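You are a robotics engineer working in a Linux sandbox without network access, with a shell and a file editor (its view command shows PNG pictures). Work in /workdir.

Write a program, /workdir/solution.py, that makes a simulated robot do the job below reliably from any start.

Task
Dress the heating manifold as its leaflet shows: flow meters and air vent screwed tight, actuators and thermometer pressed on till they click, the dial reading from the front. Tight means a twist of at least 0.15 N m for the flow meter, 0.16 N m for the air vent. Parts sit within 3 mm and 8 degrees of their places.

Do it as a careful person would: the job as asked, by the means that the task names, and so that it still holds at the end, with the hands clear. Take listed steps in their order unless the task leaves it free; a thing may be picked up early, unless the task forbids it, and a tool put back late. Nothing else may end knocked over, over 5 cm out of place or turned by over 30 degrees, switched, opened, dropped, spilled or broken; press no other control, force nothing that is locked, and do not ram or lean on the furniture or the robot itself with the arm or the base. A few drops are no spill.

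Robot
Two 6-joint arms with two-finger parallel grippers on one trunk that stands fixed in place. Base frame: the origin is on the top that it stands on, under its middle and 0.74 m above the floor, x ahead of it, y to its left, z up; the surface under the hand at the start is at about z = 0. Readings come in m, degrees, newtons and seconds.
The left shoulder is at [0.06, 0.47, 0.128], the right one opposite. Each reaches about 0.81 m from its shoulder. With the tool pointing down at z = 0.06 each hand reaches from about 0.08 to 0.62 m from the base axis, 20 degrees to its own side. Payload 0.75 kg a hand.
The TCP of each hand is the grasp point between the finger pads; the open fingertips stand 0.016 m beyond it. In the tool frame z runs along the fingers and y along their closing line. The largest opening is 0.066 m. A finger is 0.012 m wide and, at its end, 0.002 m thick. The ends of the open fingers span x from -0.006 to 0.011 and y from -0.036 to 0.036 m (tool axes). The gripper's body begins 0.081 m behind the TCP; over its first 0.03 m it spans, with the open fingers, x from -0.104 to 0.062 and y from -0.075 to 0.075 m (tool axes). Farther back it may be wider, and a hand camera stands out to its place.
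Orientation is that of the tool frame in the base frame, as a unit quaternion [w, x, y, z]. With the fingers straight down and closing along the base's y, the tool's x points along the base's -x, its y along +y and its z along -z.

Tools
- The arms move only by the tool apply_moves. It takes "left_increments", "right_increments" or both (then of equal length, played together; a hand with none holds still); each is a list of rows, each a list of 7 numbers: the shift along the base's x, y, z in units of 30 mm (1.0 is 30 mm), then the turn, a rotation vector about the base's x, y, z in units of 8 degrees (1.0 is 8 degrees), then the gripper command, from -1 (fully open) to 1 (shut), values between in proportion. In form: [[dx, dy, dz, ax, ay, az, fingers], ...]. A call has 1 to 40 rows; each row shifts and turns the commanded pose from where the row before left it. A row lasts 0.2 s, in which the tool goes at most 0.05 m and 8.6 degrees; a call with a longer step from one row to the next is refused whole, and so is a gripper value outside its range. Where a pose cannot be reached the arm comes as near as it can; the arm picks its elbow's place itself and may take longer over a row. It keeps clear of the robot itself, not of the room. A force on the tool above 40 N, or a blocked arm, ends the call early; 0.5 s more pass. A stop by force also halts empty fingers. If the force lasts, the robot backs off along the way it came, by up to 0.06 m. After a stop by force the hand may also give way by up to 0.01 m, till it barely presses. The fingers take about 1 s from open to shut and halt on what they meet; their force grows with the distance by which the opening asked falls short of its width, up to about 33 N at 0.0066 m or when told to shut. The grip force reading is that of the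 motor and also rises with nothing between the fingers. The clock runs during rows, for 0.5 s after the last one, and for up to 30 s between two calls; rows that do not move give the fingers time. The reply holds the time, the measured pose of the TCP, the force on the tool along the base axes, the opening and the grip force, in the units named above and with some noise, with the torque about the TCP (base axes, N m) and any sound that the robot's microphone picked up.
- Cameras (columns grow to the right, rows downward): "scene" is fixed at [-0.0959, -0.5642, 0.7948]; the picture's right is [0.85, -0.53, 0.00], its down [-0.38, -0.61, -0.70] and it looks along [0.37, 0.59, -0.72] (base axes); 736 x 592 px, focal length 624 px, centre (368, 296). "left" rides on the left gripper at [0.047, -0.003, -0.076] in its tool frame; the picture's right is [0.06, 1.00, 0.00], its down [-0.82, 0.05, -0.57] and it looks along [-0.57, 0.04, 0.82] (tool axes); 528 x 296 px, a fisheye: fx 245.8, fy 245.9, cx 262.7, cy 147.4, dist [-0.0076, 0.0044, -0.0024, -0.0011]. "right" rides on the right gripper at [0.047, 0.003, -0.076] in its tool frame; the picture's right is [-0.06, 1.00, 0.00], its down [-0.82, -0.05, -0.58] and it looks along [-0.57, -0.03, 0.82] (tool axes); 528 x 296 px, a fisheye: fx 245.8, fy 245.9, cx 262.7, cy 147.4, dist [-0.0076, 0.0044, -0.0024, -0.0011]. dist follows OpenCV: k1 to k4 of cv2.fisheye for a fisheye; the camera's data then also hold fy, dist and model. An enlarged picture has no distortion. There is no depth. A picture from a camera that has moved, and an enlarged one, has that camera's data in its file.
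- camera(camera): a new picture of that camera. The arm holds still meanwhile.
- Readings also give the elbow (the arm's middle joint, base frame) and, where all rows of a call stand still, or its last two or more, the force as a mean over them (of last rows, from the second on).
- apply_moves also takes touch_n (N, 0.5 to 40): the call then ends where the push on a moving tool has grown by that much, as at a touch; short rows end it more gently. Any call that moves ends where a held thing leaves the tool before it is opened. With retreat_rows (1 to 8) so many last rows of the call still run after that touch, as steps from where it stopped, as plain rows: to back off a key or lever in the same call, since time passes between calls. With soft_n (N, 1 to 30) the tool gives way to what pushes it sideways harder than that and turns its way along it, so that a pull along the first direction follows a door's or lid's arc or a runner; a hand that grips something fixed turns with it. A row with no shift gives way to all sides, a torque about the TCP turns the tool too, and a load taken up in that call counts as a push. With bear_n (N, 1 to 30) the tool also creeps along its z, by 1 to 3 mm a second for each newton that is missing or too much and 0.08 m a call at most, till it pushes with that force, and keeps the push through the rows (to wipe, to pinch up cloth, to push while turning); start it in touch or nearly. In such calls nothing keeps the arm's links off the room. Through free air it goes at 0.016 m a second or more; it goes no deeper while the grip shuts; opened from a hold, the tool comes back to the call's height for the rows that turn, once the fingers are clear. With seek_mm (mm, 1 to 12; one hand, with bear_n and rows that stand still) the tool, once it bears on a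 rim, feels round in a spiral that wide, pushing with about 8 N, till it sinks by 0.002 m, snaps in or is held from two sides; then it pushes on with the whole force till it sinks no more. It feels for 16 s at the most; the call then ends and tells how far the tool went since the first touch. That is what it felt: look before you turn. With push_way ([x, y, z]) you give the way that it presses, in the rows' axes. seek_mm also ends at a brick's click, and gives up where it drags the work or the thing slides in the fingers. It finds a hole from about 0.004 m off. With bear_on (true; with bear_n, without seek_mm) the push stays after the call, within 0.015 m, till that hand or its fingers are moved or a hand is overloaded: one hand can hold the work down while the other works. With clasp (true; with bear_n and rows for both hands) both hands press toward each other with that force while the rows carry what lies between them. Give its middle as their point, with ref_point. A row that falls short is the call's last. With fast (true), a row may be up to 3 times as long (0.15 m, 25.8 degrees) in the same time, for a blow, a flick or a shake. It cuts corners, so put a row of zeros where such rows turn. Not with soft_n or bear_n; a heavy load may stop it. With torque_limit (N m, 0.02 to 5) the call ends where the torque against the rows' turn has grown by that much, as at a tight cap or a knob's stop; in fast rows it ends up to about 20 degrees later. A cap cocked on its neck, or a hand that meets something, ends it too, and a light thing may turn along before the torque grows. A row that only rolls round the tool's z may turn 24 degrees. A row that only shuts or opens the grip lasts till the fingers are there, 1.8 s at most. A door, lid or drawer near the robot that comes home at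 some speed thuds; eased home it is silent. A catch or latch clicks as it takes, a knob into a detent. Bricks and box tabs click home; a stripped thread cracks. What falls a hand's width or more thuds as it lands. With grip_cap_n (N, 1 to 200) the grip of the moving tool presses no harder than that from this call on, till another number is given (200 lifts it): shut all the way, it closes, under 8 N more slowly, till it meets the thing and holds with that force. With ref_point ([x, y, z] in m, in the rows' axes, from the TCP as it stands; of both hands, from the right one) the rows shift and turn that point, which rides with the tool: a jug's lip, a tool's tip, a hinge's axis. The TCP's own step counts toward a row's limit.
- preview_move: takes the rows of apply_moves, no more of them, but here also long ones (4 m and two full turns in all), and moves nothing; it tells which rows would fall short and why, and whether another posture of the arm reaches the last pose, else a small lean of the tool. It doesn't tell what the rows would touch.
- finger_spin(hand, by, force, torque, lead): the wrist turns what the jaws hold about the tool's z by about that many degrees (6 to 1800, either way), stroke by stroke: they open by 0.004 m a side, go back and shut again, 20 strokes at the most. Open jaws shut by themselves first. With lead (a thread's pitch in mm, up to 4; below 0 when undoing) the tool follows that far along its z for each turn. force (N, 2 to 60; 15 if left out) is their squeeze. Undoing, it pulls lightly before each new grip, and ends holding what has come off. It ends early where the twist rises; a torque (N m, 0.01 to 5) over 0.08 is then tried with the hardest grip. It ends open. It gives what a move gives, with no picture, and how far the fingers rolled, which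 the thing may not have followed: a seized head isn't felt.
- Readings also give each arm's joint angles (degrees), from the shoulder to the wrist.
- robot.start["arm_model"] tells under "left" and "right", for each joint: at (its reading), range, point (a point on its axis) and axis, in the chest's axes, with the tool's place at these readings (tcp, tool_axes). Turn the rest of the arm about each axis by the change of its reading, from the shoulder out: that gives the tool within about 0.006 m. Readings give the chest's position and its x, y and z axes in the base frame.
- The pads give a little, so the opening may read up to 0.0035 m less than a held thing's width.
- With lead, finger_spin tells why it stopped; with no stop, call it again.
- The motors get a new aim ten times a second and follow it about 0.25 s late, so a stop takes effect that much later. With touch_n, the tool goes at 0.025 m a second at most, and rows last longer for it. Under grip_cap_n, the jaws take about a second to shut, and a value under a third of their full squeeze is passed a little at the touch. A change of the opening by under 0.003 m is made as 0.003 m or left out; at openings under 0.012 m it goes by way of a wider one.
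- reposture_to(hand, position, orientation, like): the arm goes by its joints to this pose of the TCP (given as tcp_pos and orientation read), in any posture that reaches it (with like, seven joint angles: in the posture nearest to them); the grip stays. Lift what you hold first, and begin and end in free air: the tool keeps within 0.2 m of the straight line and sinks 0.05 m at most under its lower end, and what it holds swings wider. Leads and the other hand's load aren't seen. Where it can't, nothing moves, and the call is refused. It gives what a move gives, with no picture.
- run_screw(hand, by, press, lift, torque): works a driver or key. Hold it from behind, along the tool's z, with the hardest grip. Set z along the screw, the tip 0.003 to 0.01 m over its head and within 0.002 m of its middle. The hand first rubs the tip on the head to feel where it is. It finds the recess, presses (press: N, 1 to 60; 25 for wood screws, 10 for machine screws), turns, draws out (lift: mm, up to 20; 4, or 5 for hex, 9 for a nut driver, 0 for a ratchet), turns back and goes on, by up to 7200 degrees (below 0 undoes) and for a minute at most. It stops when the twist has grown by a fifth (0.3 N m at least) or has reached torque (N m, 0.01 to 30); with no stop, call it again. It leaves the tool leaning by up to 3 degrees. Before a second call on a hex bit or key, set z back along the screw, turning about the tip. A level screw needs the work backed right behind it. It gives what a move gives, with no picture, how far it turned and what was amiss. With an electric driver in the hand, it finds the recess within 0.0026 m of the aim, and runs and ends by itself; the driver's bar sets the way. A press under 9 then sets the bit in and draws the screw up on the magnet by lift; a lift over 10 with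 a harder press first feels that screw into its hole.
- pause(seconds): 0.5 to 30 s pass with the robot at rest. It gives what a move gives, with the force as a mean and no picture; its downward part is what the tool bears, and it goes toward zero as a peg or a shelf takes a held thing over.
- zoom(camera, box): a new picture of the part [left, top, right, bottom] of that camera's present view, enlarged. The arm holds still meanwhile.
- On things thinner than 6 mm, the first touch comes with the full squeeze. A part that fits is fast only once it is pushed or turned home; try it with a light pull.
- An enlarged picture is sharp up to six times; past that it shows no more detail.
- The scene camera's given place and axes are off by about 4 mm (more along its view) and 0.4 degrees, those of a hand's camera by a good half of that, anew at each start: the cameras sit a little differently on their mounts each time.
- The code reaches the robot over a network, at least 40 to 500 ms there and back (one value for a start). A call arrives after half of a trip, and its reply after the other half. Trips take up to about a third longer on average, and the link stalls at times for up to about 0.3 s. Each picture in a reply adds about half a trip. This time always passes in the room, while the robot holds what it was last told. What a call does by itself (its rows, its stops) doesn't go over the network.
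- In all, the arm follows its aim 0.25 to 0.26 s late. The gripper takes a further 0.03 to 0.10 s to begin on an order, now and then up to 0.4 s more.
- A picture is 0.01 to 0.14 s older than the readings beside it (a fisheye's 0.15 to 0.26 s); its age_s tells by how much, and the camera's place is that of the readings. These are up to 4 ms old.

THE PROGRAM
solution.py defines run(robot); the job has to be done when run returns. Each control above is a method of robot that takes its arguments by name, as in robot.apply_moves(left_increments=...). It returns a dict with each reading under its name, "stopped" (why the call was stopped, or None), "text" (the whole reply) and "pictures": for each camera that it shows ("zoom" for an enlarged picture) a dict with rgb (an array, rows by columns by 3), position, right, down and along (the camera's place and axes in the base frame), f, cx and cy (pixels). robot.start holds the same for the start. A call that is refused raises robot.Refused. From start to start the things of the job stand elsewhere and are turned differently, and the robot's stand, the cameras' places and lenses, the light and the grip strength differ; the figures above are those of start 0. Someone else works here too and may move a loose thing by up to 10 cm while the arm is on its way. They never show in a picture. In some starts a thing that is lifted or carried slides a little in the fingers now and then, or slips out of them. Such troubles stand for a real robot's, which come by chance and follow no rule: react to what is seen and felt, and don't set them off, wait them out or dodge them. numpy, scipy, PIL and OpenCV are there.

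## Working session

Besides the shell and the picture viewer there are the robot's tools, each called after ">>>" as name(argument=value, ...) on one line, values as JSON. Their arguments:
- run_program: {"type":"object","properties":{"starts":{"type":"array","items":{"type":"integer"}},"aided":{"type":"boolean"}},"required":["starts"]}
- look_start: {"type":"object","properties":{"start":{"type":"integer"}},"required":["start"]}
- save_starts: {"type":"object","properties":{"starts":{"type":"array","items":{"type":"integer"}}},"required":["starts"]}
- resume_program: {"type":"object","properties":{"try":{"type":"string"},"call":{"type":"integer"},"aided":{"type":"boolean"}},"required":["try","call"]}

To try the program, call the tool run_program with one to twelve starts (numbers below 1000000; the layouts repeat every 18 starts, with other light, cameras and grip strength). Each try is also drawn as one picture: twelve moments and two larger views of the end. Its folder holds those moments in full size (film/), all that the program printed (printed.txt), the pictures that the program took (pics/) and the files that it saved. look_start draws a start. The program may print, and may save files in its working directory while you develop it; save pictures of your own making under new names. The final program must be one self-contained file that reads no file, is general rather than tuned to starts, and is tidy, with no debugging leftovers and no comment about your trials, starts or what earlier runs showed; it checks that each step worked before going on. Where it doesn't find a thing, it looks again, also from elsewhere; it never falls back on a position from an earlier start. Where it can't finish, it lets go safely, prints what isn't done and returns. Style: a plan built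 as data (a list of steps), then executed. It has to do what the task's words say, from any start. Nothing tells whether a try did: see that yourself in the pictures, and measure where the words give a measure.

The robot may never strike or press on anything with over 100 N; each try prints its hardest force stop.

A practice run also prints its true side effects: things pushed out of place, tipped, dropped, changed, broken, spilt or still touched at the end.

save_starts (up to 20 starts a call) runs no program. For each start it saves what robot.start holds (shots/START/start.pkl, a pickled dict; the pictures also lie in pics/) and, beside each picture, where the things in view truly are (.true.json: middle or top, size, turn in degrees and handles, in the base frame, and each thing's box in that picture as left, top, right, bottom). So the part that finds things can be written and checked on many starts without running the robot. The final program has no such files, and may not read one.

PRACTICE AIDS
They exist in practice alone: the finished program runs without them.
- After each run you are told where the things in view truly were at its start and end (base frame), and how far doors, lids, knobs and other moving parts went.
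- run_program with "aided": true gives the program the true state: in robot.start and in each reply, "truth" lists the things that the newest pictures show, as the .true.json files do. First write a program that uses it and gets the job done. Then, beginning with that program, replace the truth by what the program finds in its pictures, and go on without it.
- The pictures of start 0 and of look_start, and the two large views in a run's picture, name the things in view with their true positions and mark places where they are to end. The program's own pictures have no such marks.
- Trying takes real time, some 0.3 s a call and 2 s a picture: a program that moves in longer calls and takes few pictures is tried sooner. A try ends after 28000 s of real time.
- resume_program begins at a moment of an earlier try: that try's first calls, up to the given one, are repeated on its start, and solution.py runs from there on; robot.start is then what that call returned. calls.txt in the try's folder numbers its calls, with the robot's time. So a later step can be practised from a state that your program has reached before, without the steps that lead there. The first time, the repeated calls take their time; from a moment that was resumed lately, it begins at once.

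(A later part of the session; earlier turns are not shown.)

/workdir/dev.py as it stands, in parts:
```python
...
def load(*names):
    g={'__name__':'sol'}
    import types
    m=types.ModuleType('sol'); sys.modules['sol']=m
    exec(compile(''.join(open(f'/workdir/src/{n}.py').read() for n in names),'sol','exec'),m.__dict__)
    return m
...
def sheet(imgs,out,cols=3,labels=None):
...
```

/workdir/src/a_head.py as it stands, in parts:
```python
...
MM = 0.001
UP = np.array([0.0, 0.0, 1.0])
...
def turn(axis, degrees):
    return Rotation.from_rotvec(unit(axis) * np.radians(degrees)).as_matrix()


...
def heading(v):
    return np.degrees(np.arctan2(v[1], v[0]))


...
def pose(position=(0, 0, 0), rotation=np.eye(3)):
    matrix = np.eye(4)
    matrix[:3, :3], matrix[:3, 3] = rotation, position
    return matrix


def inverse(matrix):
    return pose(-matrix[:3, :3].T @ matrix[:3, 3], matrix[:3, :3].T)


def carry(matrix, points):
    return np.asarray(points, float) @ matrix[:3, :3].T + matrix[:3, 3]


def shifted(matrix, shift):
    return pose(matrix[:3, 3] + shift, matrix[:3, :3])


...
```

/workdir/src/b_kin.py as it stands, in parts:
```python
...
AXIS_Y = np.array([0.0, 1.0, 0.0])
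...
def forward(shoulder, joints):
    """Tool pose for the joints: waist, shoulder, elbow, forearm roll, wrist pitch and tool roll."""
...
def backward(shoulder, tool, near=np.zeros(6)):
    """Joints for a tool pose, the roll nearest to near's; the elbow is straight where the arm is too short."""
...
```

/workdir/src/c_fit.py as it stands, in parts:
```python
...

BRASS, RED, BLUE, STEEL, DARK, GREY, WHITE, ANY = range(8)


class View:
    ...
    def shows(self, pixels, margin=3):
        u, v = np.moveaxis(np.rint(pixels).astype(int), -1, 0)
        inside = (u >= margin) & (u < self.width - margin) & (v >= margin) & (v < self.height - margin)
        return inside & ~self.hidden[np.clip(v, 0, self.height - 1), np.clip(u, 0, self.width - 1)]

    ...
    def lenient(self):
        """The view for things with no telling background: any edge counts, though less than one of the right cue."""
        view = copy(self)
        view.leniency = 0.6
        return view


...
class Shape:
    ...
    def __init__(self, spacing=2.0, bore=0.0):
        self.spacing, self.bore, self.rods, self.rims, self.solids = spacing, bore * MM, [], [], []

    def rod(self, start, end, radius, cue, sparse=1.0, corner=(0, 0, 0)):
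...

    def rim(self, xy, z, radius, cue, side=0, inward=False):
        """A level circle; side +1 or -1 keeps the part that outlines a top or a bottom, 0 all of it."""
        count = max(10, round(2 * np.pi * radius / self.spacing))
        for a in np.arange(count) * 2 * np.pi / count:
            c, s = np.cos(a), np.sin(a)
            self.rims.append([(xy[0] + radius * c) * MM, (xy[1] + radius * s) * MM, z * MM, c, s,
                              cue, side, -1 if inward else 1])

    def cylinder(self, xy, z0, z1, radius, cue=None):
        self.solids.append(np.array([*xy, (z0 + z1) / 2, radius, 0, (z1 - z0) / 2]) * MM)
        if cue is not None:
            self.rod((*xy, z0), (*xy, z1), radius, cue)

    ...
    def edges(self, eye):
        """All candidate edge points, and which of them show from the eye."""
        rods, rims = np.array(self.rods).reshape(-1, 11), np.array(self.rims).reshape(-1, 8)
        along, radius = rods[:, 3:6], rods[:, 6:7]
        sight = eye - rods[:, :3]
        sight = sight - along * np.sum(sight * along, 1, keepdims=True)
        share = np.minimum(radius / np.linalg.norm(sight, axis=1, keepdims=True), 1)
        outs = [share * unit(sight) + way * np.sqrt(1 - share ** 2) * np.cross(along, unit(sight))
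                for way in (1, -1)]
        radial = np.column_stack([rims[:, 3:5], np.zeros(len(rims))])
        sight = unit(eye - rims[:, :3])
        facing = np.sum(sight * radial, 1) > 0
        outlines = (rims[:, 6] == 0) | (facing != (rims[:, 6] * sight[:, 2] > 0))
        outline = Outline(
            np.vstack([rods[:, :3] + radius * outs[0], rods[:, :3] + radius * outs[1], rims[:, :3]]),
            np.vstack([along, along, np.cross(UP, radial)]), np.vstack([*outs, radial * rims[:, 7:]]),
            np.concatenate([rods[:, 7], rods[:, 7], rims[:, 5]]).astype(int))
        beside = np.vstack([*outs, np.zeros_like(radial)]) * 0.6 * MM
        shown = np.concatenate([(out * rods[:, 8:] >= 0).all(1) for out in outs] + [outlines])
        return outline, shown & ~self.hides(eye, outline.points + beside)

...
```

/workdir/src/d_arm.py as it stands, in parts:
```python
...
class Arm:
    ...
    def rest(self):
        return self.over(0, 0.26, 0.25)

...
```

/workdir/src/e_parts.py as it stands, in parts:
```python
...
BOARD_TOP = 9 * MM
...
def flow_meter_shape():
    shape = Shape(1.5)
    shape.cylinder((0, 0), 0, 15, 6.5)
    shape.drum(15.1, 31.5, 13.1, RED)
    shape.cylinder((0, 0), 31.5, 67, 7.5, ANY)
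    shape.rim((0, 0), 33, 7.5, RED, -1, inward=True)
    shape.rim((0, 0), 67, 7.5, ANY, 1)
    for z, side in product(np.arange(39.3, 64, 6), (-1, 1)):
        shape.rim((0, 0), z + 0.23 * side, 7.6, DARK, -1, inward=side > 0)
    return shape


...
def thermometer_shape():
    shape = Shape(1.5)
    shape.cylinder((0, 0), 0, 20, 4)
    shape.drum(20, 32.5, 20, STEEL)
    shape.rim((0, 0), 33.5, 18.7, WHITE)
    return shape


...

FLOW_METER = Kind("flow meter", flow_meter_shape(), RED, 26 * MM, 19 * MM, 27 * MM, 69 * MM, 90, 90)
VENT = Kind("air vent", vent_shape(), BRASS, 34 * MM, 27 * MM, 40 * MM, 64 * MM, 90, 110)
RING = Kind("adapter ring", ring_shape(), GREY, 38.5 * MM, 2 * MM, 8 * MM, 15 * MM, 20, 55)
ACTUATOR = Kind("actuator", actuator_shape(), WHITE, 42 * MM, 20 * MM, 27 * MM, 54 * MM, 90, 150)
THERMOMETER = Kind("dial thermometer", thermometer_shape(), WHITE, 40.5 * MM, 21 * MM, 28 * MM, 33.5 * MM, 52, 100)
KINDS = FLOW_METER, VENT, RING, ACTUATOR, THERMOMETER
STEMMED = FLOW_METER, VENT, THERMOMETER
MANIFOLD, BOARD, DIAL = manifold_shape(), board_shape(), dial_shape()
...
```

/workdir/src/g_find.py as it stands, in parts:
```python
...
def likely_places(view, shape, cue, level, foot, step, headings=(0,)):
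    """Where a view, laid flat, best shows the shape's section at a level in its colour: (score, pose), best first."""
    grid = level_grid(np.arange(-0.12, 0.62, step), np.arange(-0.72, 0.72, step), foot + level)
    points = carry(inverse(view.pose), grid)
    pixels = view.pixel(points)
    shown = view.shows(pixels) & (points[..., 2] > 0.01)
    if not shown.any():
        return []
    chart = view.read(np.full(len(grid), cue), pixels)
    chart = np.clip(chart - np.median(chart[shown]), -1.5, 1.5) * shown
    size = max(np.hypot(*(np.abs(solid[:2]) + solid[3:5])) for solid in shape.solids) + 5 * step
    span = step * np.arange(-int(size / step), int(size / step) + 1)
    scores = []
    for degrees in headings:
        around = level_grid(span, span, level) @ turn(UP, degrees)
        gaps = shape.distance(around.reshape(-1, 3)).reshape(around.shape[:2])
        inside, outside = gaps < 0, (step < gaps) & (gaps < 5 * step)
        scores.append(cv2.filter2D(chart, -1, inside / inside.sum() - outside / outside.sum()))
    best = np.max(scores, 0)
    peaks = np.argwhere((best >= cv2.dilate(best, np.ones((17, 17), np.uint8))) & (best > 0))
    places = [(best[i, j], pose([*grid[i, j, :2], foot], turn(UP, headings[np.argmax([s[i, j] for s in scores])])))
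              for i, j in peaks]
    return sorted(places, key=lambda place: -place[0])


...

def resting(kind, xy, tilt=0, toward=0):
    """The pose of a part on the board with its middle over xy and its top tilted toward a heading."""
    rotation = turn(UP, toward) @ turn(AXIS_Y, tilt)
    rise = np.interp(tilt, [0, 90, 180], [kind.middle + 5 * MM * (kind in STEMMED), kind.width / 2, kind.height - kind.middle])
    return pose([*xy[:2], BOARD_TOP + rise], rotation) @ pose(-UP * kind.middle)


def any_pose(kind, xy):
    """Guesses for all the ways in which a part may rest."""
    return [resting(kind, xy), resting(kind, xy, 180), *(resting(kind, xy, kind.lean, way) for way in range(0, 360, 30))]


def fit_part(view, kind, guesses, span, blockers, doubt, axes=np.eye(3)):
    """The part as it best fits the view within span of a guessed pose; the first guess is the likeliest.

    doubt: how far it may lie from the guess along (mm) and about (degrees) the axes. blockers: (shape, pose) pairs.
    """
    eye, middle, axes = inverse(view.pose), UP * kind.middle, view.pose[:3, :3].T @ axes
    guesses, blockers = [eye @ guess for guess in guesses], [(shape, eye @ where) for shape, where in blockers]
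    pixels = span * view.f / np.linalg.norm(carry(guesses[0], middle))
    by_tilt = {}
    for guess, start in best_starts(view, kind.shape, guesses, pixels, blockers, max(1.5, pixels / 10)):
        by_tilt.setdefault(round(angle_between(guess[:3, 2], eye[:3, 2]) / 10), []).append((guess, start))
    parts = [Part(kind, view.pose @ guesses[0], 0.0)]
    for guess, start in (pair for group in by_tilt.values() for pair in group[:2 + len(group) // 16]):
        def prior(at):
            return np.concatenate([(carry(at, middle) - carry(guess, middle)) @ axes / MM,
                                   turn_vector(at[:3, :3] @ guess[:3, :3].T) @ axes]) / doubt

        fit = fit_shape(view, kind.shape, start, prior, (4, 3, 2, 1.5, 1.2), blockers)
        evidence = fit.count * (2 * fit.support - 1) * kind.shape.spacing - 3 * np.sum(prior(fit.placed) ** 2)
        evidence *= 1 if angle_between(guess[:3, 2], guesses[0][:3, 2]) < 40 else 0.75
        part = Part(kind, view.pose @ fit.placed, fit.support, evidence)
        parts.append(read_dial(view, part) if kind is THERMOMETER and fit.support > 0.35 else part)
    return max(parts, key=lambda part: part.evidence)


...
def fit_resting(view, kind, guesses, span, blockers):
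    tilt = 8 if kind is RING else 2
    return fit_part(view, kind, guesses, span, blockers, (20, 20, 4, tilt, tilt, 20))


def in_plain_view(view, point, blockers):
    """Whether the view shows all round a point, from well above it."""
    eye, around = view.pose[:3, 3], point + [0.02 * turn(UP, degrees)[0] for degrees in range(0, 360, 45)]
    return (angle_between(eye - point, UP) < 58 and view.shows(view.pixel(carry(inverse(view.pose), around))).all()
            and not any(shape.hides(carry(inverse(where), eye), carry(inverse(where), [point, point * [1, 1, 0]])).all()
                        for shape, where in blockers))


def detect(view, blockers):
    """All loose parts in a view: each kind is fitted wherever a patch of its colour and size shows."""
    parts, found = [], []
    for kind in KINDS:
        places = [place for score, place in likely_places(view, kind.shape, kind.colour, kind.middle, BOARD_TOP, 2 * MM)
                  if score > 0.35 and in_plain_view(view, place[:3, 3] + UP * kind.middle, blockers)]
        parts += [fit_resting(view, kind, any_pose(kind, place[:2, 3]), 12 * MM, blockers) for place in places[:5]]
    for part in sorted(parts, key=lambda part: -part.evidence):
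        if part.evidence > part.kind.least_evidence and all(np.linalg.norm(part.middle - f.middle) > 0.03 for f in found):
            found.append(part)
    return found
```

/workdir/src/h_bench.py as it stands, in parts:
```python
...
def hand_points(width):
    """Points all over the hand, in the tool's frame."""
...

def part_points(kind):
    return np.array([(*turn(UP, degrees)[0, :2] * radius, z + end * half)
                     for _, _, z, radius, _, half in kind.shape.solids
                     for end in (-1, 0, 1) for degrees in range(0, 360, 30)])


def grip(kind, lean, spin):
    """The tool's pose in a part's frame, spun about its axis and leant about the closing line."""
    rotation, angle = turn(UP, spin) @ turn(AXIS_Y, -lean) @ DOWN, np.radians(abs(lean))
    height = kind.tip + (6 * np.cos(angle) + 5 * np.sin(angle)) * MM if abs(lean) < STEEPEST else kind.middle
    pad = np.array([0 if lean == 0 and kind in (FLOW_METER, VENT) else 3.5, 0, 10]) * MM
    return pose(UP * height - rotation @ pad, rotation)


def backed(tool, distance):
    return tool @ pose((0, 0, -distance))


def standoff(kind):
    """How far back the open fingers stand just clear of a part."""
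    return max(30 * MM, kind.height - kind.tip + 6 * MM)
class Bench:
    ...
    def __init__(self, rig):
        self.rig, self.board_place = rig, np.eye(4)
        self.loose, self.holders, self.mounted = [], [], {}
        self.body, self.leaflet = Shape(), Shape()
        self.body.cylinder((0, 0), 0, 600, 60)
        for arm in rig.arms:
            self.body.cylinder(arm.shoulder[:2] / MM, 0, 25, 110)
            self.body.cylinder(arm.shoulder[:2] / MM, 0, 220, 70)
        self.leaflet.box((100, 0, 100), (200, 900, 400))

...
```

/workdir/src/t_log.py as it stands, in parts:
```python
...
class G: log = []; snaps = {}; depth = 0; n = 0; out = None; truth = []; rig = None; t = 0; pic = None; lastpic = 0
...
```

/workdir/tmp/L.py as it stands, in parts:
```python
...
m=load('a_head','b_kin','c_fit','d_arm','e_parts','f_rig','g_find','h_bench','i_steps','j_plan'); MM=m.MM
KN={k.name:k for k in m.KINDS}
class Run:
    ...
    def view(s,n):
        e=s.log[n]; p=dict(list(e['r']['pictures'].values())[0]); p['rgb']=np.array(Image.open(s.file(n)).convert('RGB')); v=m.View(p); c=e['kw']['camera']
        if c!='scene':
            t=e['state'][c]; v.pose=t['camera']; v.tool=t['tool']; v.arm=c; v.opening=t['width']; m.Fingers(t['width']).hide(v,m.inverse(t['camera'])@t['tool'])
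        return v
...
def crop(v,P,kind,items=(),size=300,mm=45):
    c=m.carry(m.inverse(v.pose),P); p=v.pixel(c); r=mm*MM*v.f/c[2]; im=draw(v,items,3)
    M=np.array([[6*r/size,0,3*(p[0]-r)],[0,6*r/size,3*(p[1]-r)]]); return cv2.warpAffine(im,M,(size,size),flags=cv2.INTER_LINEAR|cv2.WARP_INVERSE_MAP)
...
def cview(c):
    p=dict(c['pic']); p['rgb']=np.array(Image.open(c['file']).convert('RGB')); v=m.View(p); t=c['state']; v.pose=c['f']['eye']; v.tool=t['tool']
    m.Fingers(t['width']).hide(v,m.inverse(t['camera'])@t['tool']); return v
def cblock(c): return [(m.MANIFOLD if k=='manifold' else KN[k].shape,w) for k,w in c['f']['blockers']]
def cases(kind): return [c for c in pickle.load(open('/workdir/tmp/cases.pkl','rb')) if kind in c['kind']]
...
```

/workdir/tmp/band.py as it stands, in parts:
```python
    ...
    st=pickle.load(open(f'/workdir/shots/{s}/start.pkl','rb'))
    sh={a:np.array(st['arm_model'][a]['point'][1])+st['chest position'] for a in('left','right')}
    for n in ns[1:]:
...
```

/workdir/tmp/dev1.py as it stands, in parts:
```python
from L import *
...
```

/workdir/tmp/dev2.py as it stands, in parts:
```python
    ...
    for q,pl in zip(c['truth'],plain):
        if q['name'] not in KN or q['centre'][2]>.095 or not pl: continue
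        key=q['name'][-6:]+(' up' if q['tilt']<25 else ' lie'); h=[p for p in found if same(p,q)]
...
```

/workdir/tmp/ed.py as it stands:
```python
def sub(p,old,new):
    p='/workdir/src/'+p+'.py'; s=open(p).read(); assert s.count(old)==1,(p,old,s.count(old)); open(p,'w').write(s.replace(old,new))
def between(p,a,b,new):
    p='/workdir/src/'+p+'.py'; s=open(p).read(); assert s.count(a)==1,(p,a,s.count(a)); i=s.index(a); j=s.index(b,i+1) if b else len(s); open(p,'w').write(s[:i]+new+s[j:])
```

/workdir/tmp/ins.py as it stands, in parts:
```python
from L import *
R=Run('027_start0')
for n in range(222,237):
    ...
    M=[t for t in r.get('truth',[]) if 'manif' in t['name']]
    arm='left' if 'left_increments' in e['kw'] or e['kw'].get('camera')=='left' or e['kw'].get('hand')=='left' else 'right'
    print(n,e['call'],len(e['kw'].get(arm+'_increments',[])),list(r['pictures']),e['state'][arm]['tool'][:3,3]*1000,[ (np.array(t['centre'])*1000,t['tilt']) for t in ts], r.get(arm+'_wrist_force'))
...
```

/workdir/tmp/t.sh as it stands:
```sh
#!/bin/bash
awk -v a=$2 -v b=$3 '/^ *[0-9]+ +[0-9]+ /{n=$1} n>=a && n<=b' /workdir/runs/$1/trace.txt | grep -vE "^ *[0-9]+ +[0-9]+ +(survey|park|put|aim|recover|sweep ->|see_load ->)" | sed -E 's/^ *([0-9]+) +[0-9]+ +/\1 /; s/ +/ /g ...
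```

```bash
cd /workdir/tmp && export OMP_NUM_THREADS=1; python3 - <<'E'
from ed import *
sub('c_fit','''        self.spacing, self.bore, self.rods, self.rims, self.solids = spacing, bore * MM, [], [], []
''','''        self.spacing, self.bore = spacing, bore * MM
        self.rods, self.rims, self.fine_rims, self.solids = [], [], [], []
''')
sub('c_fit','''    def rim(self, xy, z, radius, cue, side=0, inward=False):
        """A level circle; side +1 or -1 keeps the part that outlines a top or a bottom, 0 all of it."""
        count = max(10, round(2 * np.pi * radius / self.spacing))
        for a in np.arange(count) * 2 * np.pi / count:
            c, s = np.cos(a), np.sin(a)
            self.rims.append([(xy[0] + radius * c) * MM, (xy[1] + radius * s) * MM, z * MM, c, s,
                              cue, side, -1 if inward else 1])
''','''    def rim(self, xy, z, radius, cue, side=0, inward=False, fine=False):
        """A level circle; side +1 or -1 keeps the part that outlines a top or a bottom, 0 all of it."""
        count = max(10, round(2 * np.pi * radius / self.spacing))
        for a in np.arange(count) * 2 * np.pi / count:
            c, s = np.cos(a), np.sin(a)
            (self.fine_rims if fine else self.rims).append(
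                [(xy[0] + radius * c) * MM, (xy[1] + radius * s) * MM, z * MM, c, s, cue, side, -1 if inward else 1])
''')
sub('c_fit','''        rods, rims = np.array(self.rods).reshape(-1, 11), np.array(self.rims).reshape(-1, 8)
''','''        rods = np.array(self.rods).reshape(-1, 11)
        rims = np.array(self.rims + (self.fine_rims if np.linalg.norm(eye) < CLOSE_UP else [])).reshape(-1, 8)
''')
sub('c_fit','''BRASS, RED, BLUE, STEEL, DARK, GREY, WHITE, ANY = range(8)
''','''BRASS, RED, BLUE, STEEL, DARK, GREY, WHITE, ANY = range(8)
CLOSE_UP = 0.2                                                 # within this distance fine lines show
''')
sub('e_parts','inward=side > 0)','inward=side > 0, fine=True)')
sub('e_parts','15 * MM, 20, 55)','15 * MM, 20, 90)')
sub('e_parts','69 * MM, 90, 90)','69 * MM, 90, 70)')
sub('e_parts','KINDS = FLOW_METER, VENT, RING, ACTUATOR, THERMOMETER','KINDS = FLOW_METER, VENT, ACTUATOR, THERMOMETER, RING')
sub('g_find','''    size = max(np.hypot(*(np.abs(solid[:2]) + solid[3:5])) for solid in shape.solids) + 5 * step''','''    size = max(np.hypot(*(np.abs(solid[:2]) + solid[3:5])) for solid in shape.solids) + 7 * step''')
sub('g_find','''(step < gaps) & (gaps < 5 * step)
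        scores.append(cv2.filter2D(chart, -1, inside / inside.sum() - outside / outside.sum()))''','''(2 * step < gaps) & (gaps < 7 * step)
        scores.append(cv2.filter2D(chart, -1, inside / inside.sum() - 0.8 * outside / outside.sum()))''')
between('g_find','def detect',None,'''def detect(view, blockers, expected=()):
    """All loose parts in a view: each kind is fitted where one is expected, and where a patch of its colour shows."""
    parts, found = [], []
    for kind in KINDS:
        trials = [[part.pose, *any_pose(kind, part.middle)] for part in expected if part.kind is kind]
        patches = likely_places(view, kind.shape, kind.colour, kind.middle, BOARD_TOP, 2 * MM)
        trials += [any_pose(kind, place[:2, 3]) for score, place in patches
                   if score > 0.35 and in_plain_view(view, place[:3, 3] + UP * kind.middle, blockers)][:8]
        for guesses in trials:
            middle = carry(guesses[0], UP * kind.middle)
            if not any(np.linalg.norm(part.middle - middle) < 0.02 for part in parts
                       if part.evidence > 1.4 * part.kind.least_evidence):
                parts.append(fit_resting(view, kind, guesses, 17 * MM, blockers))
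    for part in sorted(parts, key=lambda part: -part.evidence):
        if part.evidence > part.kind.least_evidence and all(np.linalg.norm(part.middle - f.middle) > 0.025 for f in found):
            found.append(part)
    return found


''')
E
sed -i "s/q\['centre'\]\[2\]>.095 or not pl/not -.01<q['centre'][2]<.095 or not pl/" dev2.py; time python3 dev1.py 027 2; python3 dev2.py miss
```

```text
 meter lie 4 ev [ 90.  97. 118.] miss 1 7:313-
 meter up 74 ev [ 73. 121. 164.] miss 0 
ometer lie 3 ev [183. 207. 300.] miss 5 16:204- 16:211- 16:256=83 16:282- 17:439-
ometer up 37 ev [124. 155. 253.] miss 4 5:26- 5:466- 6:26~ 7:419~
r ring lie 7 ev [147. 156. 206.] miss 0 
r ring up 98 ev [114. 145. 203.] miss 1 16:262=90
r vent lie 0 ev [0. 0. 0.] miss 3 0:253- 0:387- 0:437=43
r vent up 34 ev [151. 208. 242.] miss 9 0:23- 13:26- 13:46- 16:276- 17:23- 3:23- 7:23- 7:255- 7:294-
tuator lie 80 ev [181. 225. 290.] miss 10 10:23- 16:211=103 16:305- 16:305=120 17:43=94 17:465- 3:23- 3:36- 6:529- 7:361-
tuator up 75 ev [201. 287. 383.] miss 7 0:23- 0:240- 0:357- 5:26- 7:23- 7:255- 7:319-
FP r ring 4 0:260=96/33 1:33=92/30 10:201=113/43 5:26=112/10
FP ometer 1 6:26=110/52
time 4.64268336638426 216
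real	8m34.214s
user	16m44.158s
sys	0m3.825s
```

View /workdir/tmp/o.png

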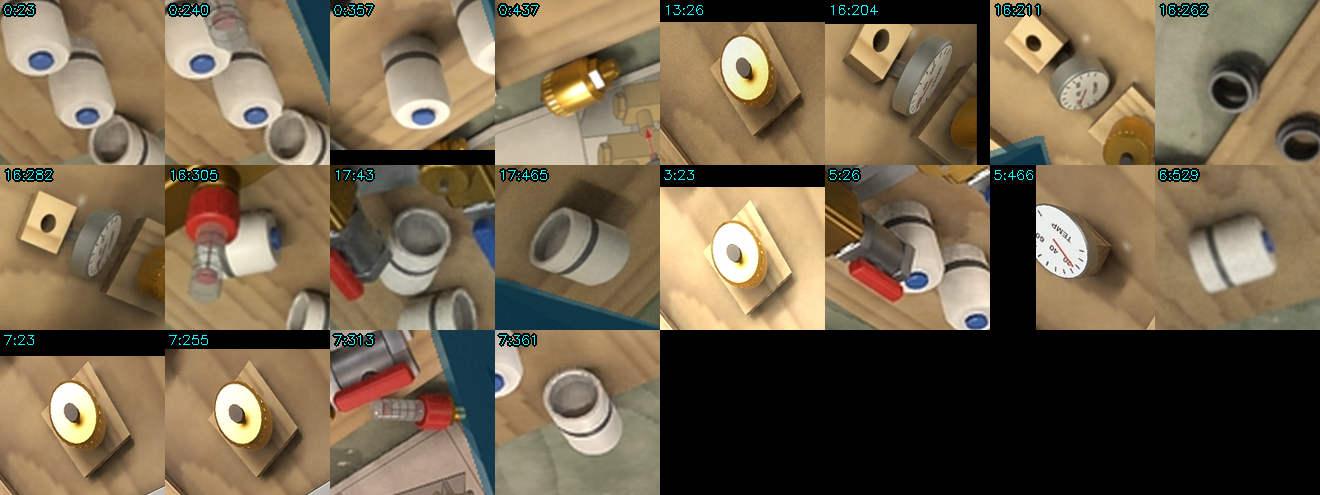

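```bash
cd /workdir/tmp && export OMP_NUM_THREADS=1; cat > prop2.py <<'E'
from L import *
from multiprocessing import Pool
C=pickle.load(open('dcases027.pkl','rb'))
VAR=[(m.THERMOMETER,m.WHITE),(m.THERMOMETER,m.STEEL),(m.ACTUATOR,m.WHITE),(m.ACTUATOR,m.STEEL),(m.VENT,m.BRASS)]
def one(i):
    c=C[i]; v=cview(c); bl=cblock(c); out=[]
    for j,(kind,cue) in enumerate(VAR):
        ts=[q for q in c['truth'] if q['name']==kind.name and -.01<q['centre'][2]<.095 and m.in_plain_view(v,np.array(q['centre']),bl)]
        if not ts: continue
        P=[p for p in m.likely_places(v,kind.shape,cue,kind.middle,m.BOARD_TOP,2*MM)[:40] if m.in_plain_view(v,p[1][:3,3]+m.UP*kind.middle,bl)]
        for q in ts:
            d=[np.linalg.norm(p[1][:2,3]-q['centre'][:2]) for p in P] or [1]; k=int(np.argmin(d)); out.append((j,q['tilt']>25,P[k][0] if P else 0,k,d[k]))
    return out
R=np.array(sum(Pool(2).map(one,range(len(C))),[]))
for j,(k,c) in enumerate(VAR):
    for lie in(0,1):
        T=R[(R[:,0]==j)&(R[:,1]==lie)]; ok=T[:,4]<.019
        print(k.name,c,lie,len(T),'near %.2f'%ok.mean(),' '.join('%.2f:%.2f'%(th,np.mean(ok&(T[:,2]>th)&(T[:,3]<8))) for th in(.1,.2,.35,.5)),'rank',np.percentile(T[ok,3],[50,90]))
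E
python3 prop2.py
```

```text
dial thermometer 6 0 85 near 0.95 0.10:0.94 0.20:0.94 0.35:0.94 0.50:0.94 rank [0. 0.]
dial thermometer 6 1 14 near 0.86 0.10:0.50 0.20:0.50 0.35:0.43 0.50:0.36 rank [6.  8.9]
dial thermometer 3 0 85 near 0.95 0.10:0.95 0.20:0.95 0.35:0.95 0.50:0.95 rank [0. 1.]
dial thermometer 3 1 14 near 0.93 0.10:0.79 0.20:0.79 0.35:0.79 0.50:0.79 rank [2.  9.4]
actuator 6 0 169 near 0.76 0.10:0.76 0.20:0.76 0.35:0.76 0.50:0.76 rank [1. 4.]
actuator 6 1 185 near 0.94 0.10:0.92 0.20:0.92 0.35:0.92 0.50:0.92 rank [1.5 4. ]
actuator 3 0 169 near 0.63 0.10:0.60 0.20:0.60 0.35:0.60 0.50:0.59 rank [0. 3.]
actuator 3 1 185 near 0.92 0.10:0.81 0.20:0.81 0.35:0.81 0.50:0.79 rank [2. 8.]
air vent 0 0 88 near 0.95 0.10:0.95 0.20:0.95 0.35:0.83 0.50:0.83 rank [0. 0.]Traceback (most recent call last):
  File "/workdir/tmp/prop2.py", line 18, in <module>
    print(k.name,c,lie,len(T),'near %.2f'%ok.mean(),' '.join('%.2f:%.2f'%(th,np.mean(ok&(T[:,2]>th)&(T[:,3]<8))) for th in(.1,.2,.35,.5)),'rank',np.percentile(T[ok,3],[50,90]))
                                                                                                                                                 ~~~~~~~~~~~~~^^^^^^^^^^^^^^^^^
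    return _quantile_unchecked(
        a, q, axis, out, overwrite_input, method, keepdims, weights)
    return _ureduce(a,
                    func=_quantile_ureduce_func,
    ...<5 lines>...
                    overwrite_input=overwrite_input,
                    method=method)
    r = func(a, **kwargs)
    result = _quantile(arr,
                       quantiles=q,
    ...<2 lines>...
                       out=out,
                       weights=wgt)
    slices_having_nans = np.isnan(arr[-1, ...])
                                  ~~~^^^^^^^^^
IndexError: index -1 is out of bounds for axis 0 with size 0
```

```bash
cd /workdir/tmp && export OMP_NUM_THREADS=1; python3 - <<'E'
from ed import *
sub('e_parts','thermometer_shape(), WHITE,','thermometer_shape(), STEEL,')
sub('g_find','score > 0.35 and','score > 0.22 and')
from L import *
R=Run('027_start0')
for n in (358,409):
    e=R.log[n]; print([l for l in e['r']['text'].split('\n') if 'reach' in l], len(e['kw']['left_increments']), e['state']['left']['joints'], e['state']['left']['tool'][:3,3]*1000)
    st=pickle.load(open(f'/workdir/shots/0/start.pkl','rb')); sh=np.array(st['arm_model']['left']['point'][1])+st['chest position']; cmd=e['state']['left']['command']; j=R.log[n-1]['state']['left']['joints']
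    for i,row in enumerate(e['kw']['left_increments']):
        row=np.array(row); cmd=m.pose(cmd[:3,3]+.03*row[:3],m.Rotation.from_rotvec(8*row[3:6],degrees=True).as_matrix()@cmd[:3,:3]); j=m.backward(sh,cmd,j)
        if i%3==0: print('   ',i+1,cmd[:3,3]*1000,j)
E
for s in 0 1 4 5 6 8 10 13 17; do echo "S$s: "$(awk '/===== set in/{k=$7} /since the first touch/{sk="SEEK"} /lower ->/{if(k=="adapter"||k=="actuator"){gsub(/[\[\]]/," "); printf "%s %s(%s %s %s)%s; ", substr(k,2,1),substr($5,1,1),$7,$8,$9,sk}; sk=""}' ../runs/027_start$s/trace.txt); done
```

```text
["left hand out of reach, approached as far as the arm can: row 22 (row 22: the arm would meet the robot's body; short by 0.004 m and 0.0 degrees)"] 26 [-48.5 -34.  152.4   5.3  56.5 121.6] [185.  357.3  68.9]
    1 [188.3 351.2 152. ] [-40.2 -34.3 135.4  -2.3  79.   15.1]
    4 [185.9 353.4 150.4] [-41.6 -35.8 136.6  -1.1  78.2  34.8]
    7 [184.5 354.3 149.9] [-43.  -36.9 137.3   0.   77.6  54.1]
    10 [183.  354.9 149.7] [-44.4 -38.1 138.    1.1  77.   73.4]
    13 [181.6 355.3 149.5] [-46.  -39.2 138.7   2.2  76.4  92.6]
    16 [180.2 355.3 149.5] [-47.6 -40.3 139.3   3.4  75.9 111.7]
    19 [179.8 355.5 124.8] [-48.8 -39.3 143.7   4.4  70.5 123.3]
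    22 [180.3 356.1  64.6] [-48.8 -33.  152.8   5.3  55.2 121.3]
    25 [180.3 356.   55.3] [-48.8 -31.6 154.    5.5  52.5 121. ]
["left hand out of reach, approached as far as the arm can: row 14 (row 14: the arm would meet the robot's body; short by 0.008 m and 0.0 degrees)"] 18 [-55.5 -38.3 154.9  12.8  55.2 -66.8] [185.2 357.6  72.7]
    1 [189.4 353.5 147.8] [-39.4 -34.2 136.2  -2.4  78.2 -14.2]
    4 [186.1 358.9 144.2] [-43.8 -38.  139.1   2.1  75.8 -29.3]
    7 [183.9 359.5 143.4] [-49.1 -41.4 141.3   6.3  73.7 -45.1]
    10 [181.1 356.4 144.4] [-55.6 -44.5 143.2  10.8  71.9 -62.2]
    13 [182.8 357.8  76.8] [-55.6 -38.4 154.   13.1  56.1 -66.8]
    16 [182.3 357.5  54.6] [-55.6 -35.  157.1  14.1  49.7 -68.7]
S0: d T(0.1 0.4 -0.); d T(-0.2 1. -0.); d T(-0.7 0.1 -0.6); c T(0.2 0.1 -1.8); c T(0.3 0.6 -1.5); c T(-0.9 -1.1 -2.2); c T(-0.5 0.1 -1.8);
S1: d T(-0.6 0.4 0.7); d T(-0.1 0.1 0.8); d T(-0.3 0. 0.8); c T(-0.3 0.1 -1.7); c T(-0.4 0.3 -1.1); c T(-1. -0.8 -1.7); c T(-0.2 0.3 -1.);
S4: d T(-0.1 0.7 0.); d T(-0.3 0.7 0.8); d T(-0.1 -0.4 0.7); c T(0.1 0.2 -1.4); c T(-1.2 1.5 -0.3); c T(0.5 0.5 3.5); c T(0.3 0.1 4.7); c T(-0.2 -0.2 1.); c T(-0.9 0.2 0.5); c T(0.5 0.3 -1.3);
S5: d T(-0.2 -0.8 0.6); d T(0.3 -0.6 -0.7); d T(0.1 0.3 -0.3); c T(1. -5. -3.2)SEEK; c T(-0.6 -0.5 -2.1); c T(0.3 -0.4 -0.2); c T(0.1 0.1 -1.9);
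S6: d T(-0.1 -0.7 0.8); d T(0.3 0.4 -0.8); d T(-0.5 0.9 -2.1)SEEK; c T(0.2 0.4 2.5); c T(-0.3 0.6 2.);
S8: d T(0.2 -0.1 0.4); d T(0.1 -0.2 0.6); d T(-0.7 0.1 0.6); c T(-0.3 1.3 -1.6); c T(0.1 0.9 -1.4); c T(-0.2 0.8 -1.6);
S10: d T(-0.6 -0.2 0.5); d T(0.2 0.5 -0.5); d T(-0. 0.8 0.); c T(0.1 1.8 -1.); c T(0.4 -0. 2.4); c T(-1.3 0.7 0.2); c T(-0.4 1.5 -1.3); c T(-0.3 -0.1 -1.8); c T(-0.5 1.4 -1.6)SEEK;
S13: d T(-0.9 0.2 0.6); d T(-0.2 0.5 0.); d T(0.3 -0.6 0.2); c T(0.2 -1. 0.1); c T(-0.1 -0.6 -1.7); c T(-0.4 1.1 -0.2); c T(-0.5 -1.3 -0.6); c T(-0.8 0.3 -1.); c T(-1.2 0.2 -1.3); c T(-0.2 0.5 -1.5);
S17: d T(-0.5 0.4 0.); d T(-0.2 0.7 0.3); d T(-0.3 0.5 -0.2); c T(-2.4 0.1 0.4); c T(0.3 0.9 -1.5); c T(-0.3 0.5 -1.5); c T(-0.6 -0.4 -1.5); c T(-0.4 0.9 -1.3);
```

```bash
cd /workdir/tmp && export OMP_NUM_THREADS=1; python3 - <<'E'
from L import *
rows=pickle.load(open('band.pkl','rb')); seen=set()
for r in rows:
    if r['j'][2]>146:
        T=m.forward(r['sh'],r['j']); d=np.linalg.norm((T[:3,3]-r['sh'])[:2]); key=(r['s'],round(r['j'][2]/3),round(r['j'][5]/20))
        if key in seen: continue
        seen.add(key); P=m.carry(T,m.hand_points(.05)); low=P[P[:,2]<.2]
        print(r['s'],r['n'],r['a'][0],r['j'].round(),'d %.0f z %.0f'%(d*1000,T[2,3]*1000),'near %.0f'%(np.linalg.norm((low-r['sh'])[:,:2],axis=1).min()*1000))
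E
```

```text
0 361 l [-51. -40. 147.   5.  67. 120.] d 159 z 108 near 84
0 365 l [-14. -23. 149.  -4.  39.  -2.] d 234 z 58 near 150
0 371 l [-15. -20. 148.  -2.  37.  -6.] d 241 z 53 near 157
0 412 l [-60. -44. 150.  12.  67. -69.] d 155 z 110 near 70
0 416 l [-62. -31. 155.  18.  53. -50.] d 167 z 54 near 100
0 420 l [-61. -24. 158.  24.  44. -57.] d 172 z 25 near 103
4 313 l [-34. -28. 150.   0.  49.  -2.] d 196 z 61 near 122
4 316 l [-35. -26. 152.   1.  45.  -3.] d 197 z 50 near 122
5 292 l [-47. -25. 151.   4.  38. -25.] d 227 z 60 near 144
5 301 l [-47. -18. 152.   6.  31. -27.] d 236 z 31 near 152
7 511 l [  1. -27. 151. -13.  54. -69.] d 176 z 56 near 94
7 514 l [  2. -25. 154. -16.  49. -65.] d 176 z 42 near 91
7 515 l [  1. -22. 155. -17.  45. -65.] d 177 z 27 near 93
8 374 l [-23. -22. 146.  -1.  47.   7.] d 220 z 61 near 146
8 378 l [-24. -16. 149.   0.  38.   5.] d 225 z 31 near 149
17 356 l [-18. -29. 151.   1.  50.  -6.] d 187 z 59 near 114
17 359 l [-19. -27. 153.   2.  46.  -8.] d 188 z 46 near 114
17 360 l [-20. -23. 155.   2.  40.  -9.] d 191 z 29 near 117
17 469 l [-70. -22. 150. -12.  59. -51.] d 163 z 50 near 93
17 472 l [-69. -18. 150. -14.  57. -48.] d 162 z 36 near 95
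17 473 l [-71. -15. 152. -15.  52. -48.] d 161 z 18 near 92
```

```bash
cd /workdir/tmp && export OMP_NUM_THREADS=1; ./t.sh 027_start17 518 545 | cut -c1-150; ./t.sh 027_start10 330 350 | cut -c1-150
```

```text
521 shut_on -> 40.9 [293.6 307. 39.7]/137
524 fit <actuator [299.9 311.5 47.8] tilt 1 sup 0.80 ev 230 err [1.9 0.5 -2.2] tt 1> moved [-0.3 -0.1 -0.6]
530 lower -> True off [0.3 0.9 -1.5] F [0.3 -0.3 2.7]
532 SETBACK in go the left hand has no clear way to [0.3 0.3 0.2]
537 observe -> 
 <actuator [300.6 312.6 38.6] tilt 0 sup 0.83 ev 319 err [0.6 1.6 2.6] tt 0>
 <actuator [376.2 213.4 27.4] tilt 92 sup 0.79 ev 204 err [2.2 -0.6 -2.6] tt 90>
537 plan_move -> left lean 16 to ([280.8 -59.8 102. ]/0, 0.005, actuator 3)
537 take (left, <actuator [300.6 312.6 38.6] tilt 0 sup 0.83 ev 319 err [0.6 1.6 2.6] tt 0>, [0.5 -0.3 37.7]/164)
540 fit <actuator [300.2 312. 36.4] tilt 1 sup 0.87 ev 343 err [0.2 1. 0.4] tt 0> moved [-0.4 -0.6 -2.2]
543 shut_on -> 40.3 [300.3 312.3 46.5]/163
331 lower -> True off [-0. 0.8 0. ] F [6.3 -14.3 14.4]
335 learn -> sup 0.84 n 613 err [3.6 -1.5 0. ] -0.4
335 fit <ring [284.8 -53.4 100.3] tilt 2 sup 0.93 ev 202 err [3.8 -0.4 -0.2] tt 0> moved [-0.2 0.6 0.3]
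335 see_mounted -> ring 1 z 0.3 above seat, spin 90.2
335 ===== done real 96 s cpu 7 s
335 ===== set in the actuator 3
338 observe -> 
 <actuator [390.6 86.6 38. ] tilt 0 sup 0.89 ev 384 err [3.6 -0.4 2. ] tt 0>
 <actuator [407.1 140.4 34.3] tilt 90 sup 0.76 ev 201 err [4.1 -1.6 4.3] tt 91>
338 plan_move -> left lean 40 to ([284.2 -174.2 102. ]/0, 0.005, actuator 3)
338 take (left, <actuator [390.6 86.6 38. ] tilt 0 sup 0.89 ev 384 err [3.6 -0.4 2. ] tt 0>, [1. 3.6 37.7]/140)
341 fit <actuator [390.6 86.6 38. ] tilt 0 sup 0.00 ev 0 err [3.6 -0.4 2. ] tt 0> moved [0. -0. -0.]
341 SETBACK in take the actuator isn't where it was
346 observe -> 
 <actuator [403.8 262.3 33.3] tilt 90 sup 0.73 ev 175 err [3.8 -0.7 3.3] tt 90>
346 plan_move -> left lean 48 to ([395.3 254.5 9. ]/0, 0, None)
346 take (left, <actuator [403.8 262.3 33.3] tilt 90 sup 0.73 ev 175 err [3.8 -0.7 3.3] tt 90>, [-9.8 0. 31.8]/132)
349 fit <actuator [403.7 262.4 29.7] tilt 89 sup 0.96 ev 432 err [3.7 -0.6 -0.3] tt 90> moved [-0.1 0.1 -3.5]
```

```bash
cd /workdir/tmp && export OMP_NUM_THREADS=1; cat > refit2.py <<'E'
from L import *
from multiprocessing import Pool
import collections
C=[c for c in cases(sys.argv[1] if len(sys.argv)>1 else '') if c['truth'] and not(c['d'].startswith('026') and 'therm' in c['kind'] and c['mode']=='hand')]
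def one(i):
    c=C[i]; v=cview(c); f=c['f']; K=KN[c['kind']]; span,doubt,*ax=f['args']; G=f['guesses']; t=c['truth']
    if c['mode']=='rest': p=m.fit_resting(v,K,G,span,cblock(c))
    elif c['mode']=='hand': p=m.fit_part(v.lenient(),K,G,span,cblock(c),(3,1.2,3,1.5,5,1.5),*ax)
    else: p=m.fit_part(v.lenient(),K,G,span,cblock(c),(1.5,1.5,3,2,2,20))
    ctr=lambda P:m.carry(P,m.UP*K.height/2)
    return p.support,p.evidence,(ctr(p.pose)-t['centre']-c['off'])/MM,p.tilt-t['tilt'],np.linalg.norm(ctr(G[0])-t['centre']-c['off'])/MM,(ctr(p.pose)-ctr(G[0]))/MM,p.pose
res=Pool(2).map(one,range(len(C)),8); pickle.dump((C,res),open('refit.pkl','wb'))
grp=collections.defaultdict(list)
for c,r in zip(C,res): grp[c['kind'][-6:],c['mode']].append((c,r))
for k,g in sorted(grp.items()):
    there=[(c,r) for c,r in g if r[4]<13]; S=np.array([r[0] for _,r in there]); E=np.array([r[2] for _,r in there if r[0]>.45]); T=np.array([r[3] for _,r in there if r[0]>.45])
    print(k,len(there),'sup',np.round(np.percentile(S,[0,5,50]),2).tolist(),'err',np.round(E.mean(0),1),'sd',np.round(E.std(0),1),'tilt %.1f'%np.sqrt(np.mean(T**2)),'| odd',' '.join(f"{c['d'][9:]}:{c['n']}({r[0]:.2f},{np.abs(r[2]).max():.0f})" for c,r in there if r[0]<.6 or abs(r[2][2])>2.2 or np.abs(r[2]).max()>4)[:300],'| absent',[round(r[0],2) for c,r in g if r[4]>=13])
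E
time python3 refit2.py
```

```text
(' meter', 'hand') 100 sup [0.0, 0.84, 0.9] err [-0.   0.1  0. ] sd [0.5 0.5 0.9] tilt 0.5 | odd 16:137(0.64,8) 3:54(0.00,1) 3:74(0.00,1) 3:100(0.00,2) | absent []
(' meter', 'port') 118 sup [0.0, 0.57, 0.72] err [-0.1  0.   0.3] sd [0.6 0.6 0.5] tilt 0.5 | odd 0:90(0.55,1) 0:145(0.60,0) 0:204(0.57,0) 1:168(0.59,1) 10:75(0.60,1) 3:201(0.58,1) 3:230(0.00,5) 3:234(0.57,0) 4:93(0.57,2) 4:252(0.59,1) 6:191(0.00,5) 6:242(0.00,4) 11:490(0.52,2) | absent [0.0]
(' meter', 'rest') 47 sup [0.5, 0.52, 0.76] err [-0.3 -0.3 -0.6] sd [2.4 0.8 1.7] tilt 36.9 | odd 1:149(0.53,2) 10:55(0.55,1) 16:131(0.84,5) 17:249(0.57,1) 3:46(0.51,8) 3:90(0.52,7) 4:46(0.87,5) 4:100(0.73,4) 4:204(0.50,5) 5:55(0.79,3) 5:107(0.73,3) 6:142(0.55,1) 6:198(0.57,1) 7:49(0.86,5) 11:166(0.54,3) 11:342(0.55,2) 11:426(0.55,2) | absent []
('ometer', 'hand') 1 sup [0.99, 0.99, 0.99] err [-0.1 -0.1  0.7] sd [0. 0. 0.] tilt 0.8 | odd  | absent []
('ometer', 'port') 1 sup [1.0, 1.0, 1.0] err [-0.2 -0.1  0.8] sd [0. 0. 0.] tilt 0.7 | odd  | absent []
('ometer', 'rest') 24 sup [0.96, 0.99, 1.0] err [-1.7  0.8  0.5] sd [1.9 1.1 0.6] tilt 0.6 | odd  | absent []
('r ring', 'hand') 57 sup [0.65, 0.81, 0.93] err [-0.2  0.2  0.2] sd [0.7 0.8 0.6] tilt 0.5 | odd  | absent []
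('r ring', 'port') 39 sup [0.78, 0.79, 0.88] err [-0.2  0.1 -0.4] sd [0.7 0.7 0.6] tilt 0.8 | odd 16:511(0.90,2) | absent []
('r ring', 'rest') 39 sup [0.63, 0.65, 0.81] err [-0.1 -0.2  0.2] sd [2.  1.2 0.8] tilt 1.3 | odd  | absent [0.0, 0.0]
('r vent', 'hand') 20 sup [0.83, 0.83, 0.89] err [ 0.3  0.3 -0.2] sd [0.9 0.9 0.4] tilt 0.3 | odd  | absent []
('r vent', 'port') 37 sup [0.69, 0.78, 0.87] err [ 0.3 -0.   0.1] sd [0.8 1.  0.6] tilt 0.6 | odd  | absent [0.0, 0.0]
('r vent', 'rest') 16 sup [0.82, 0.85, 0.91] err [-0.2  0.2 -0.4] sd [1.6 0.7 0.6] tilt 0.2 | odd  | absent []
('tuator', 'hand') 65 sup [0.7, 0.77, 0.92] err [-0.2  0.1 -0.2] sd [1.  0.6 0.7] tilt 0.4 | odd 5:421(0.92,2) | absent []
('tuator', 'port') 30 sup [0.84, 0.87, 0.94] err [-0.  -0.1  0.1] sd [0.5 0.6 0.3] tilt 0.3 | odd  | absent []
('tuator', 'rest') 56 sup [0.62, 0.8, 0.92] err [-0.1  0.4 -0.3] sd [1.8 0.6 1. ] tilt 0.3 | odd 1:372(0.90,2) 16:517(0.90,8) 5:412(0.91,3) | absent [0.0, 0.0]
real	1m1.416s
user	1m54.917s
sys	0m4.576s
```

```bash
cd /workdir/tmp && export OMP_NUM_THREADS=1; cat > rshow.py <<'E'
from L import *
C,res=pickle.load(open('refit.pkl','rb')); ims=[];lab=[]
for tag in sys.argv[2:]:
    c,r=[(c,r) for c,r in zip(C,res) if f"{c['d'][9:]}:{c['n']}"==tag and sys.argv[1] in c['kind']][0]; v=cview(c); K=KN[c['kind']]; e=m.inverse(v.pose)
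    ims.append(crop(v,m.carry(r[6],m.UP*K.height/2),K,[(K.shape,e@r[6],[(s,e@w) for s,w in cblock(c)])],270,36)); lab.append(f"{tag} {r[0]:.2f} t{r[3]:.0f}")
sheet(ims,'o.png',5,lab)
E
python3 rshow.py flow 1:149 3:46 4:204 6:142 11:166 3:230 6:191 6:242 0:90 3:54
```

```text
(no output)
```

View /workdir/tmp/o.png

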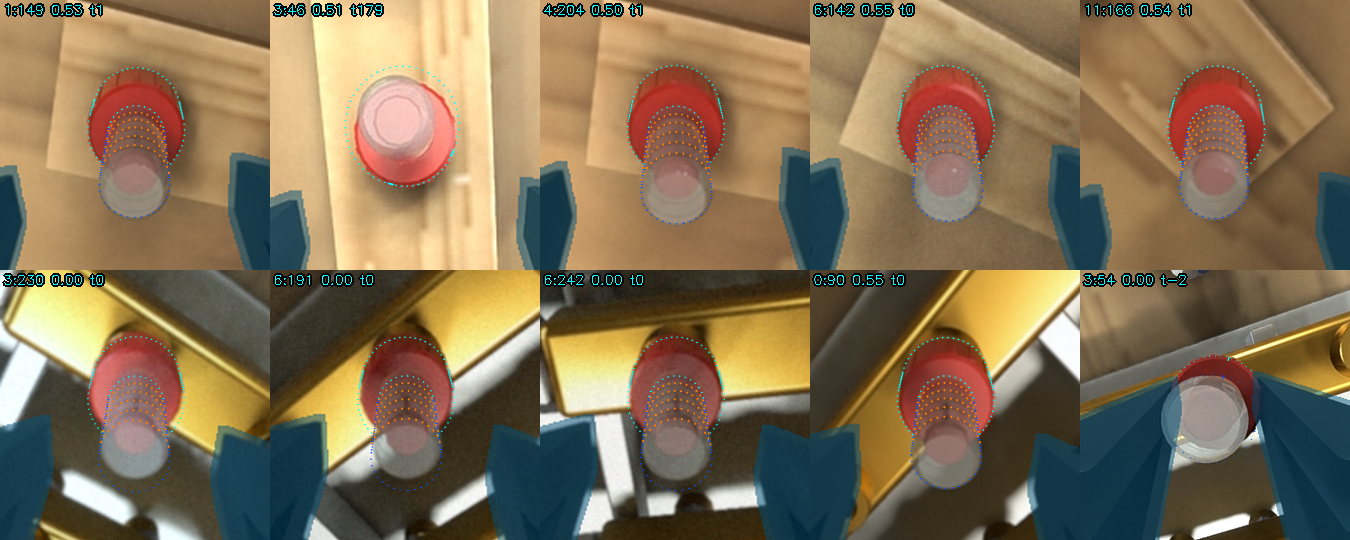

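```bash
cd /workdir/tmp && export OMP_NUM_THREADS=1; python3 - <<'E'
from ed import *
sub('c_fit','''        self.spacing, self.bore = spacing, bore * MM
        self.rods, self.rims, self.fine_rims, self.solids = [], [], [], []
''','''        self.spacing, self.bore, self.rods, self.rims, self.solids = spacing, bore * MM, [], [], []
''')
sub('c_fit','''            (self.fine_rims if fine else self.rims).append(
                [(xy[0] + radius * c) * MM, (xy[1] + radius * s) * MM, z * MM, c, s, cue, side, -1 if inward else 1])
''','''            self.rims.append([(xy[0] + radius * c) * MM, (xy[1] + radius * s) * MM, z * MM, c, s,
                              cue, side, -1 if inward else 1, fine])
''')
sub('c_fit','''        rods = np.array(self.rods).reshape(-1, 11)
        rims = np.array(self.rims + (self.fine_rims if np.linalg.norm(eye) < CLOSE_UP else [])).reshape(-1, 8)
''','''        rods, rims = np.array(self.rods).reshape(-1, 11), np.array(self.rims).reshape(-1, 9)
''')
sub('c_fit','''(rims[:, 6] * sight[:, 2] > 0))
''','''(rims[:, 6] * sight[:, 2] > 0))
        outlines &= (rims[:, 8] == 0) | ((np.abs(sight[:, 2]) < 0.89) & (np.linalg.norm(eye) < CLOSE_UP))
''')
sub('c_fit','radial * rims[:, 7:]]','radial * rims[:, 7:8]]')
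between('g_find','def resting(','def fit_part','''def part_points(kind):
    return np.array([(*turn(UP, degrees)[0, :2] * radius, z + end * half)
                     for _, _, z, radius, _, half in kind.shape.solids
                     for end in (-1, 0, 1) for degrees in range(0, 360, 30)])


def resting(kind, point, tilt=0, toward=0, sight=UP):
    """The pose of a part on the board, its middle on a line of sight through a point, its top tilted to a heading."""
    placed = pose(rotation=turn(UP, toward) @ turn(AXIS_Y, tilt)) @ pose(-UP * kind.middle)
    height = BOARD_TOP - carry(placed, part_points(kind))[:, 2].min() + 5 * MM * (kind in STEMMED and tilt == 0)
    return shifted(placed, point + sight * (height - point[2]) / sight[2])


def any_pose(kind, point, view):
    """Guesses for all the ways in which a part that shows at a point may rest."""
    ways = [(0, 0), *((kind.lean, toward) for toward in range(0, 360, 30))] + [(180, 0)] * (kind not in SCREWED)
    return [resting(kind, point, *way, view.pose[:3, 3] - point) for way in ways]


''')
between('h_bench','def part_points','def grip(','')
sub('h_bench','kind in (FLOW_METER, VENT)','kind in SCREWED')
sub('e_parts','STEMMED = FLOW_METER, VENT, THERMOMETER','SCREWED = FLOW_METER, VENT\nSTEMMED = *SCREWED, THERMOMETER')
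between('g_find','        trials = [[part.pose','        for guesses in trials','''        patches = [place[:3, 3] + UP * kind.middle for score, place in
                   likely_places(view, kind.shape, kind.colour, kind.middle, BOARD_TOP, 2 * MM) if score > 0.22]
        trials = [[part.pose, *any_pose(kind, part.middle, view)] for part in expected if part.kind is kind]
        trials += [any_pose(kind, patch, view) for patch in patches if in_plain_view(view, patch, blockers)][:8]
''')
sub('g_find','(20, 20, 4, tilt, tilt, 20)','(20, 20, 5, tilt, tilt, 20)')
sub('h_bench','''0, 220, 70)
''','''0, 175, 84)
            self.body.cylinder(arm.shoulder[:2] / MM, 175, 220, 70)
''')
E
sed -i "s/G=f\['guesses'\]; t=/G=f['guesses']; G=[G[0],*m.any_pose(K,m.carry(G[0],m.UP*K.middle),v)] if c['mode']=='rest' else G; t=/" refit2.py; python3 refit2.py flow; python3 - <<'E'
from L import *
for k in m.KINDS: print(k.name,[ (m.carry(m.resting(k,np.array([.3,0,.05]),t),m.UP*k.height/2)[2]*1000).round(1) for t in (0,k.lean,180)])
E
```

```text
(' meter', 'hand') 100 sup [0.0, 0.84, 0.9] err [-0.   0.1  0. ] sd [0.5 0.5 0.9] tilt 0.5 | odd 16:137(0.64,8) 3:54(0.00,1) 3:74(0.00,1) 3:100(0.00,2) | absent []
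(' meter', 'port') 118 sup [0.51, 0.77, 0.9] err [-0.1  0.   0.4] sd [0.6 0.6 0.9] tilt 0.6 | odd 16:97(0.64,4) 3:230(0.51,6) 6:242(0.57,4) | absent [0.0]
(' meter', 'rest') 47 sup [0.66, 0.74, 0.87] err [-0.3 -0.4 -0.3] sd [2.4 0.8 0.9] tilt 0.6 | odd 16:131(0.84,5) 4:46(0.87,5) 4:100(0.74,4) 4:204(0.75,5) 5:55(0.98,3) 5:107(0.97,2) 7:49(0.86,5) | absent []
flow meter [np.float64(48.5), np.float64(22.1), np.float64(41.5)]
air vent [np.float64(46.0), np.float64(26.0), np.float64(41.3)]
actuator [np.float64(36.0), np.float64(30.1), np.float64(35.0)]
dial thermometer [np.float64(30.8), np.float64(22.8), np.float64(24.8)]
adapter ring [np.float64(15.5), np.float64(21.8), np.float64(16.5)]
```

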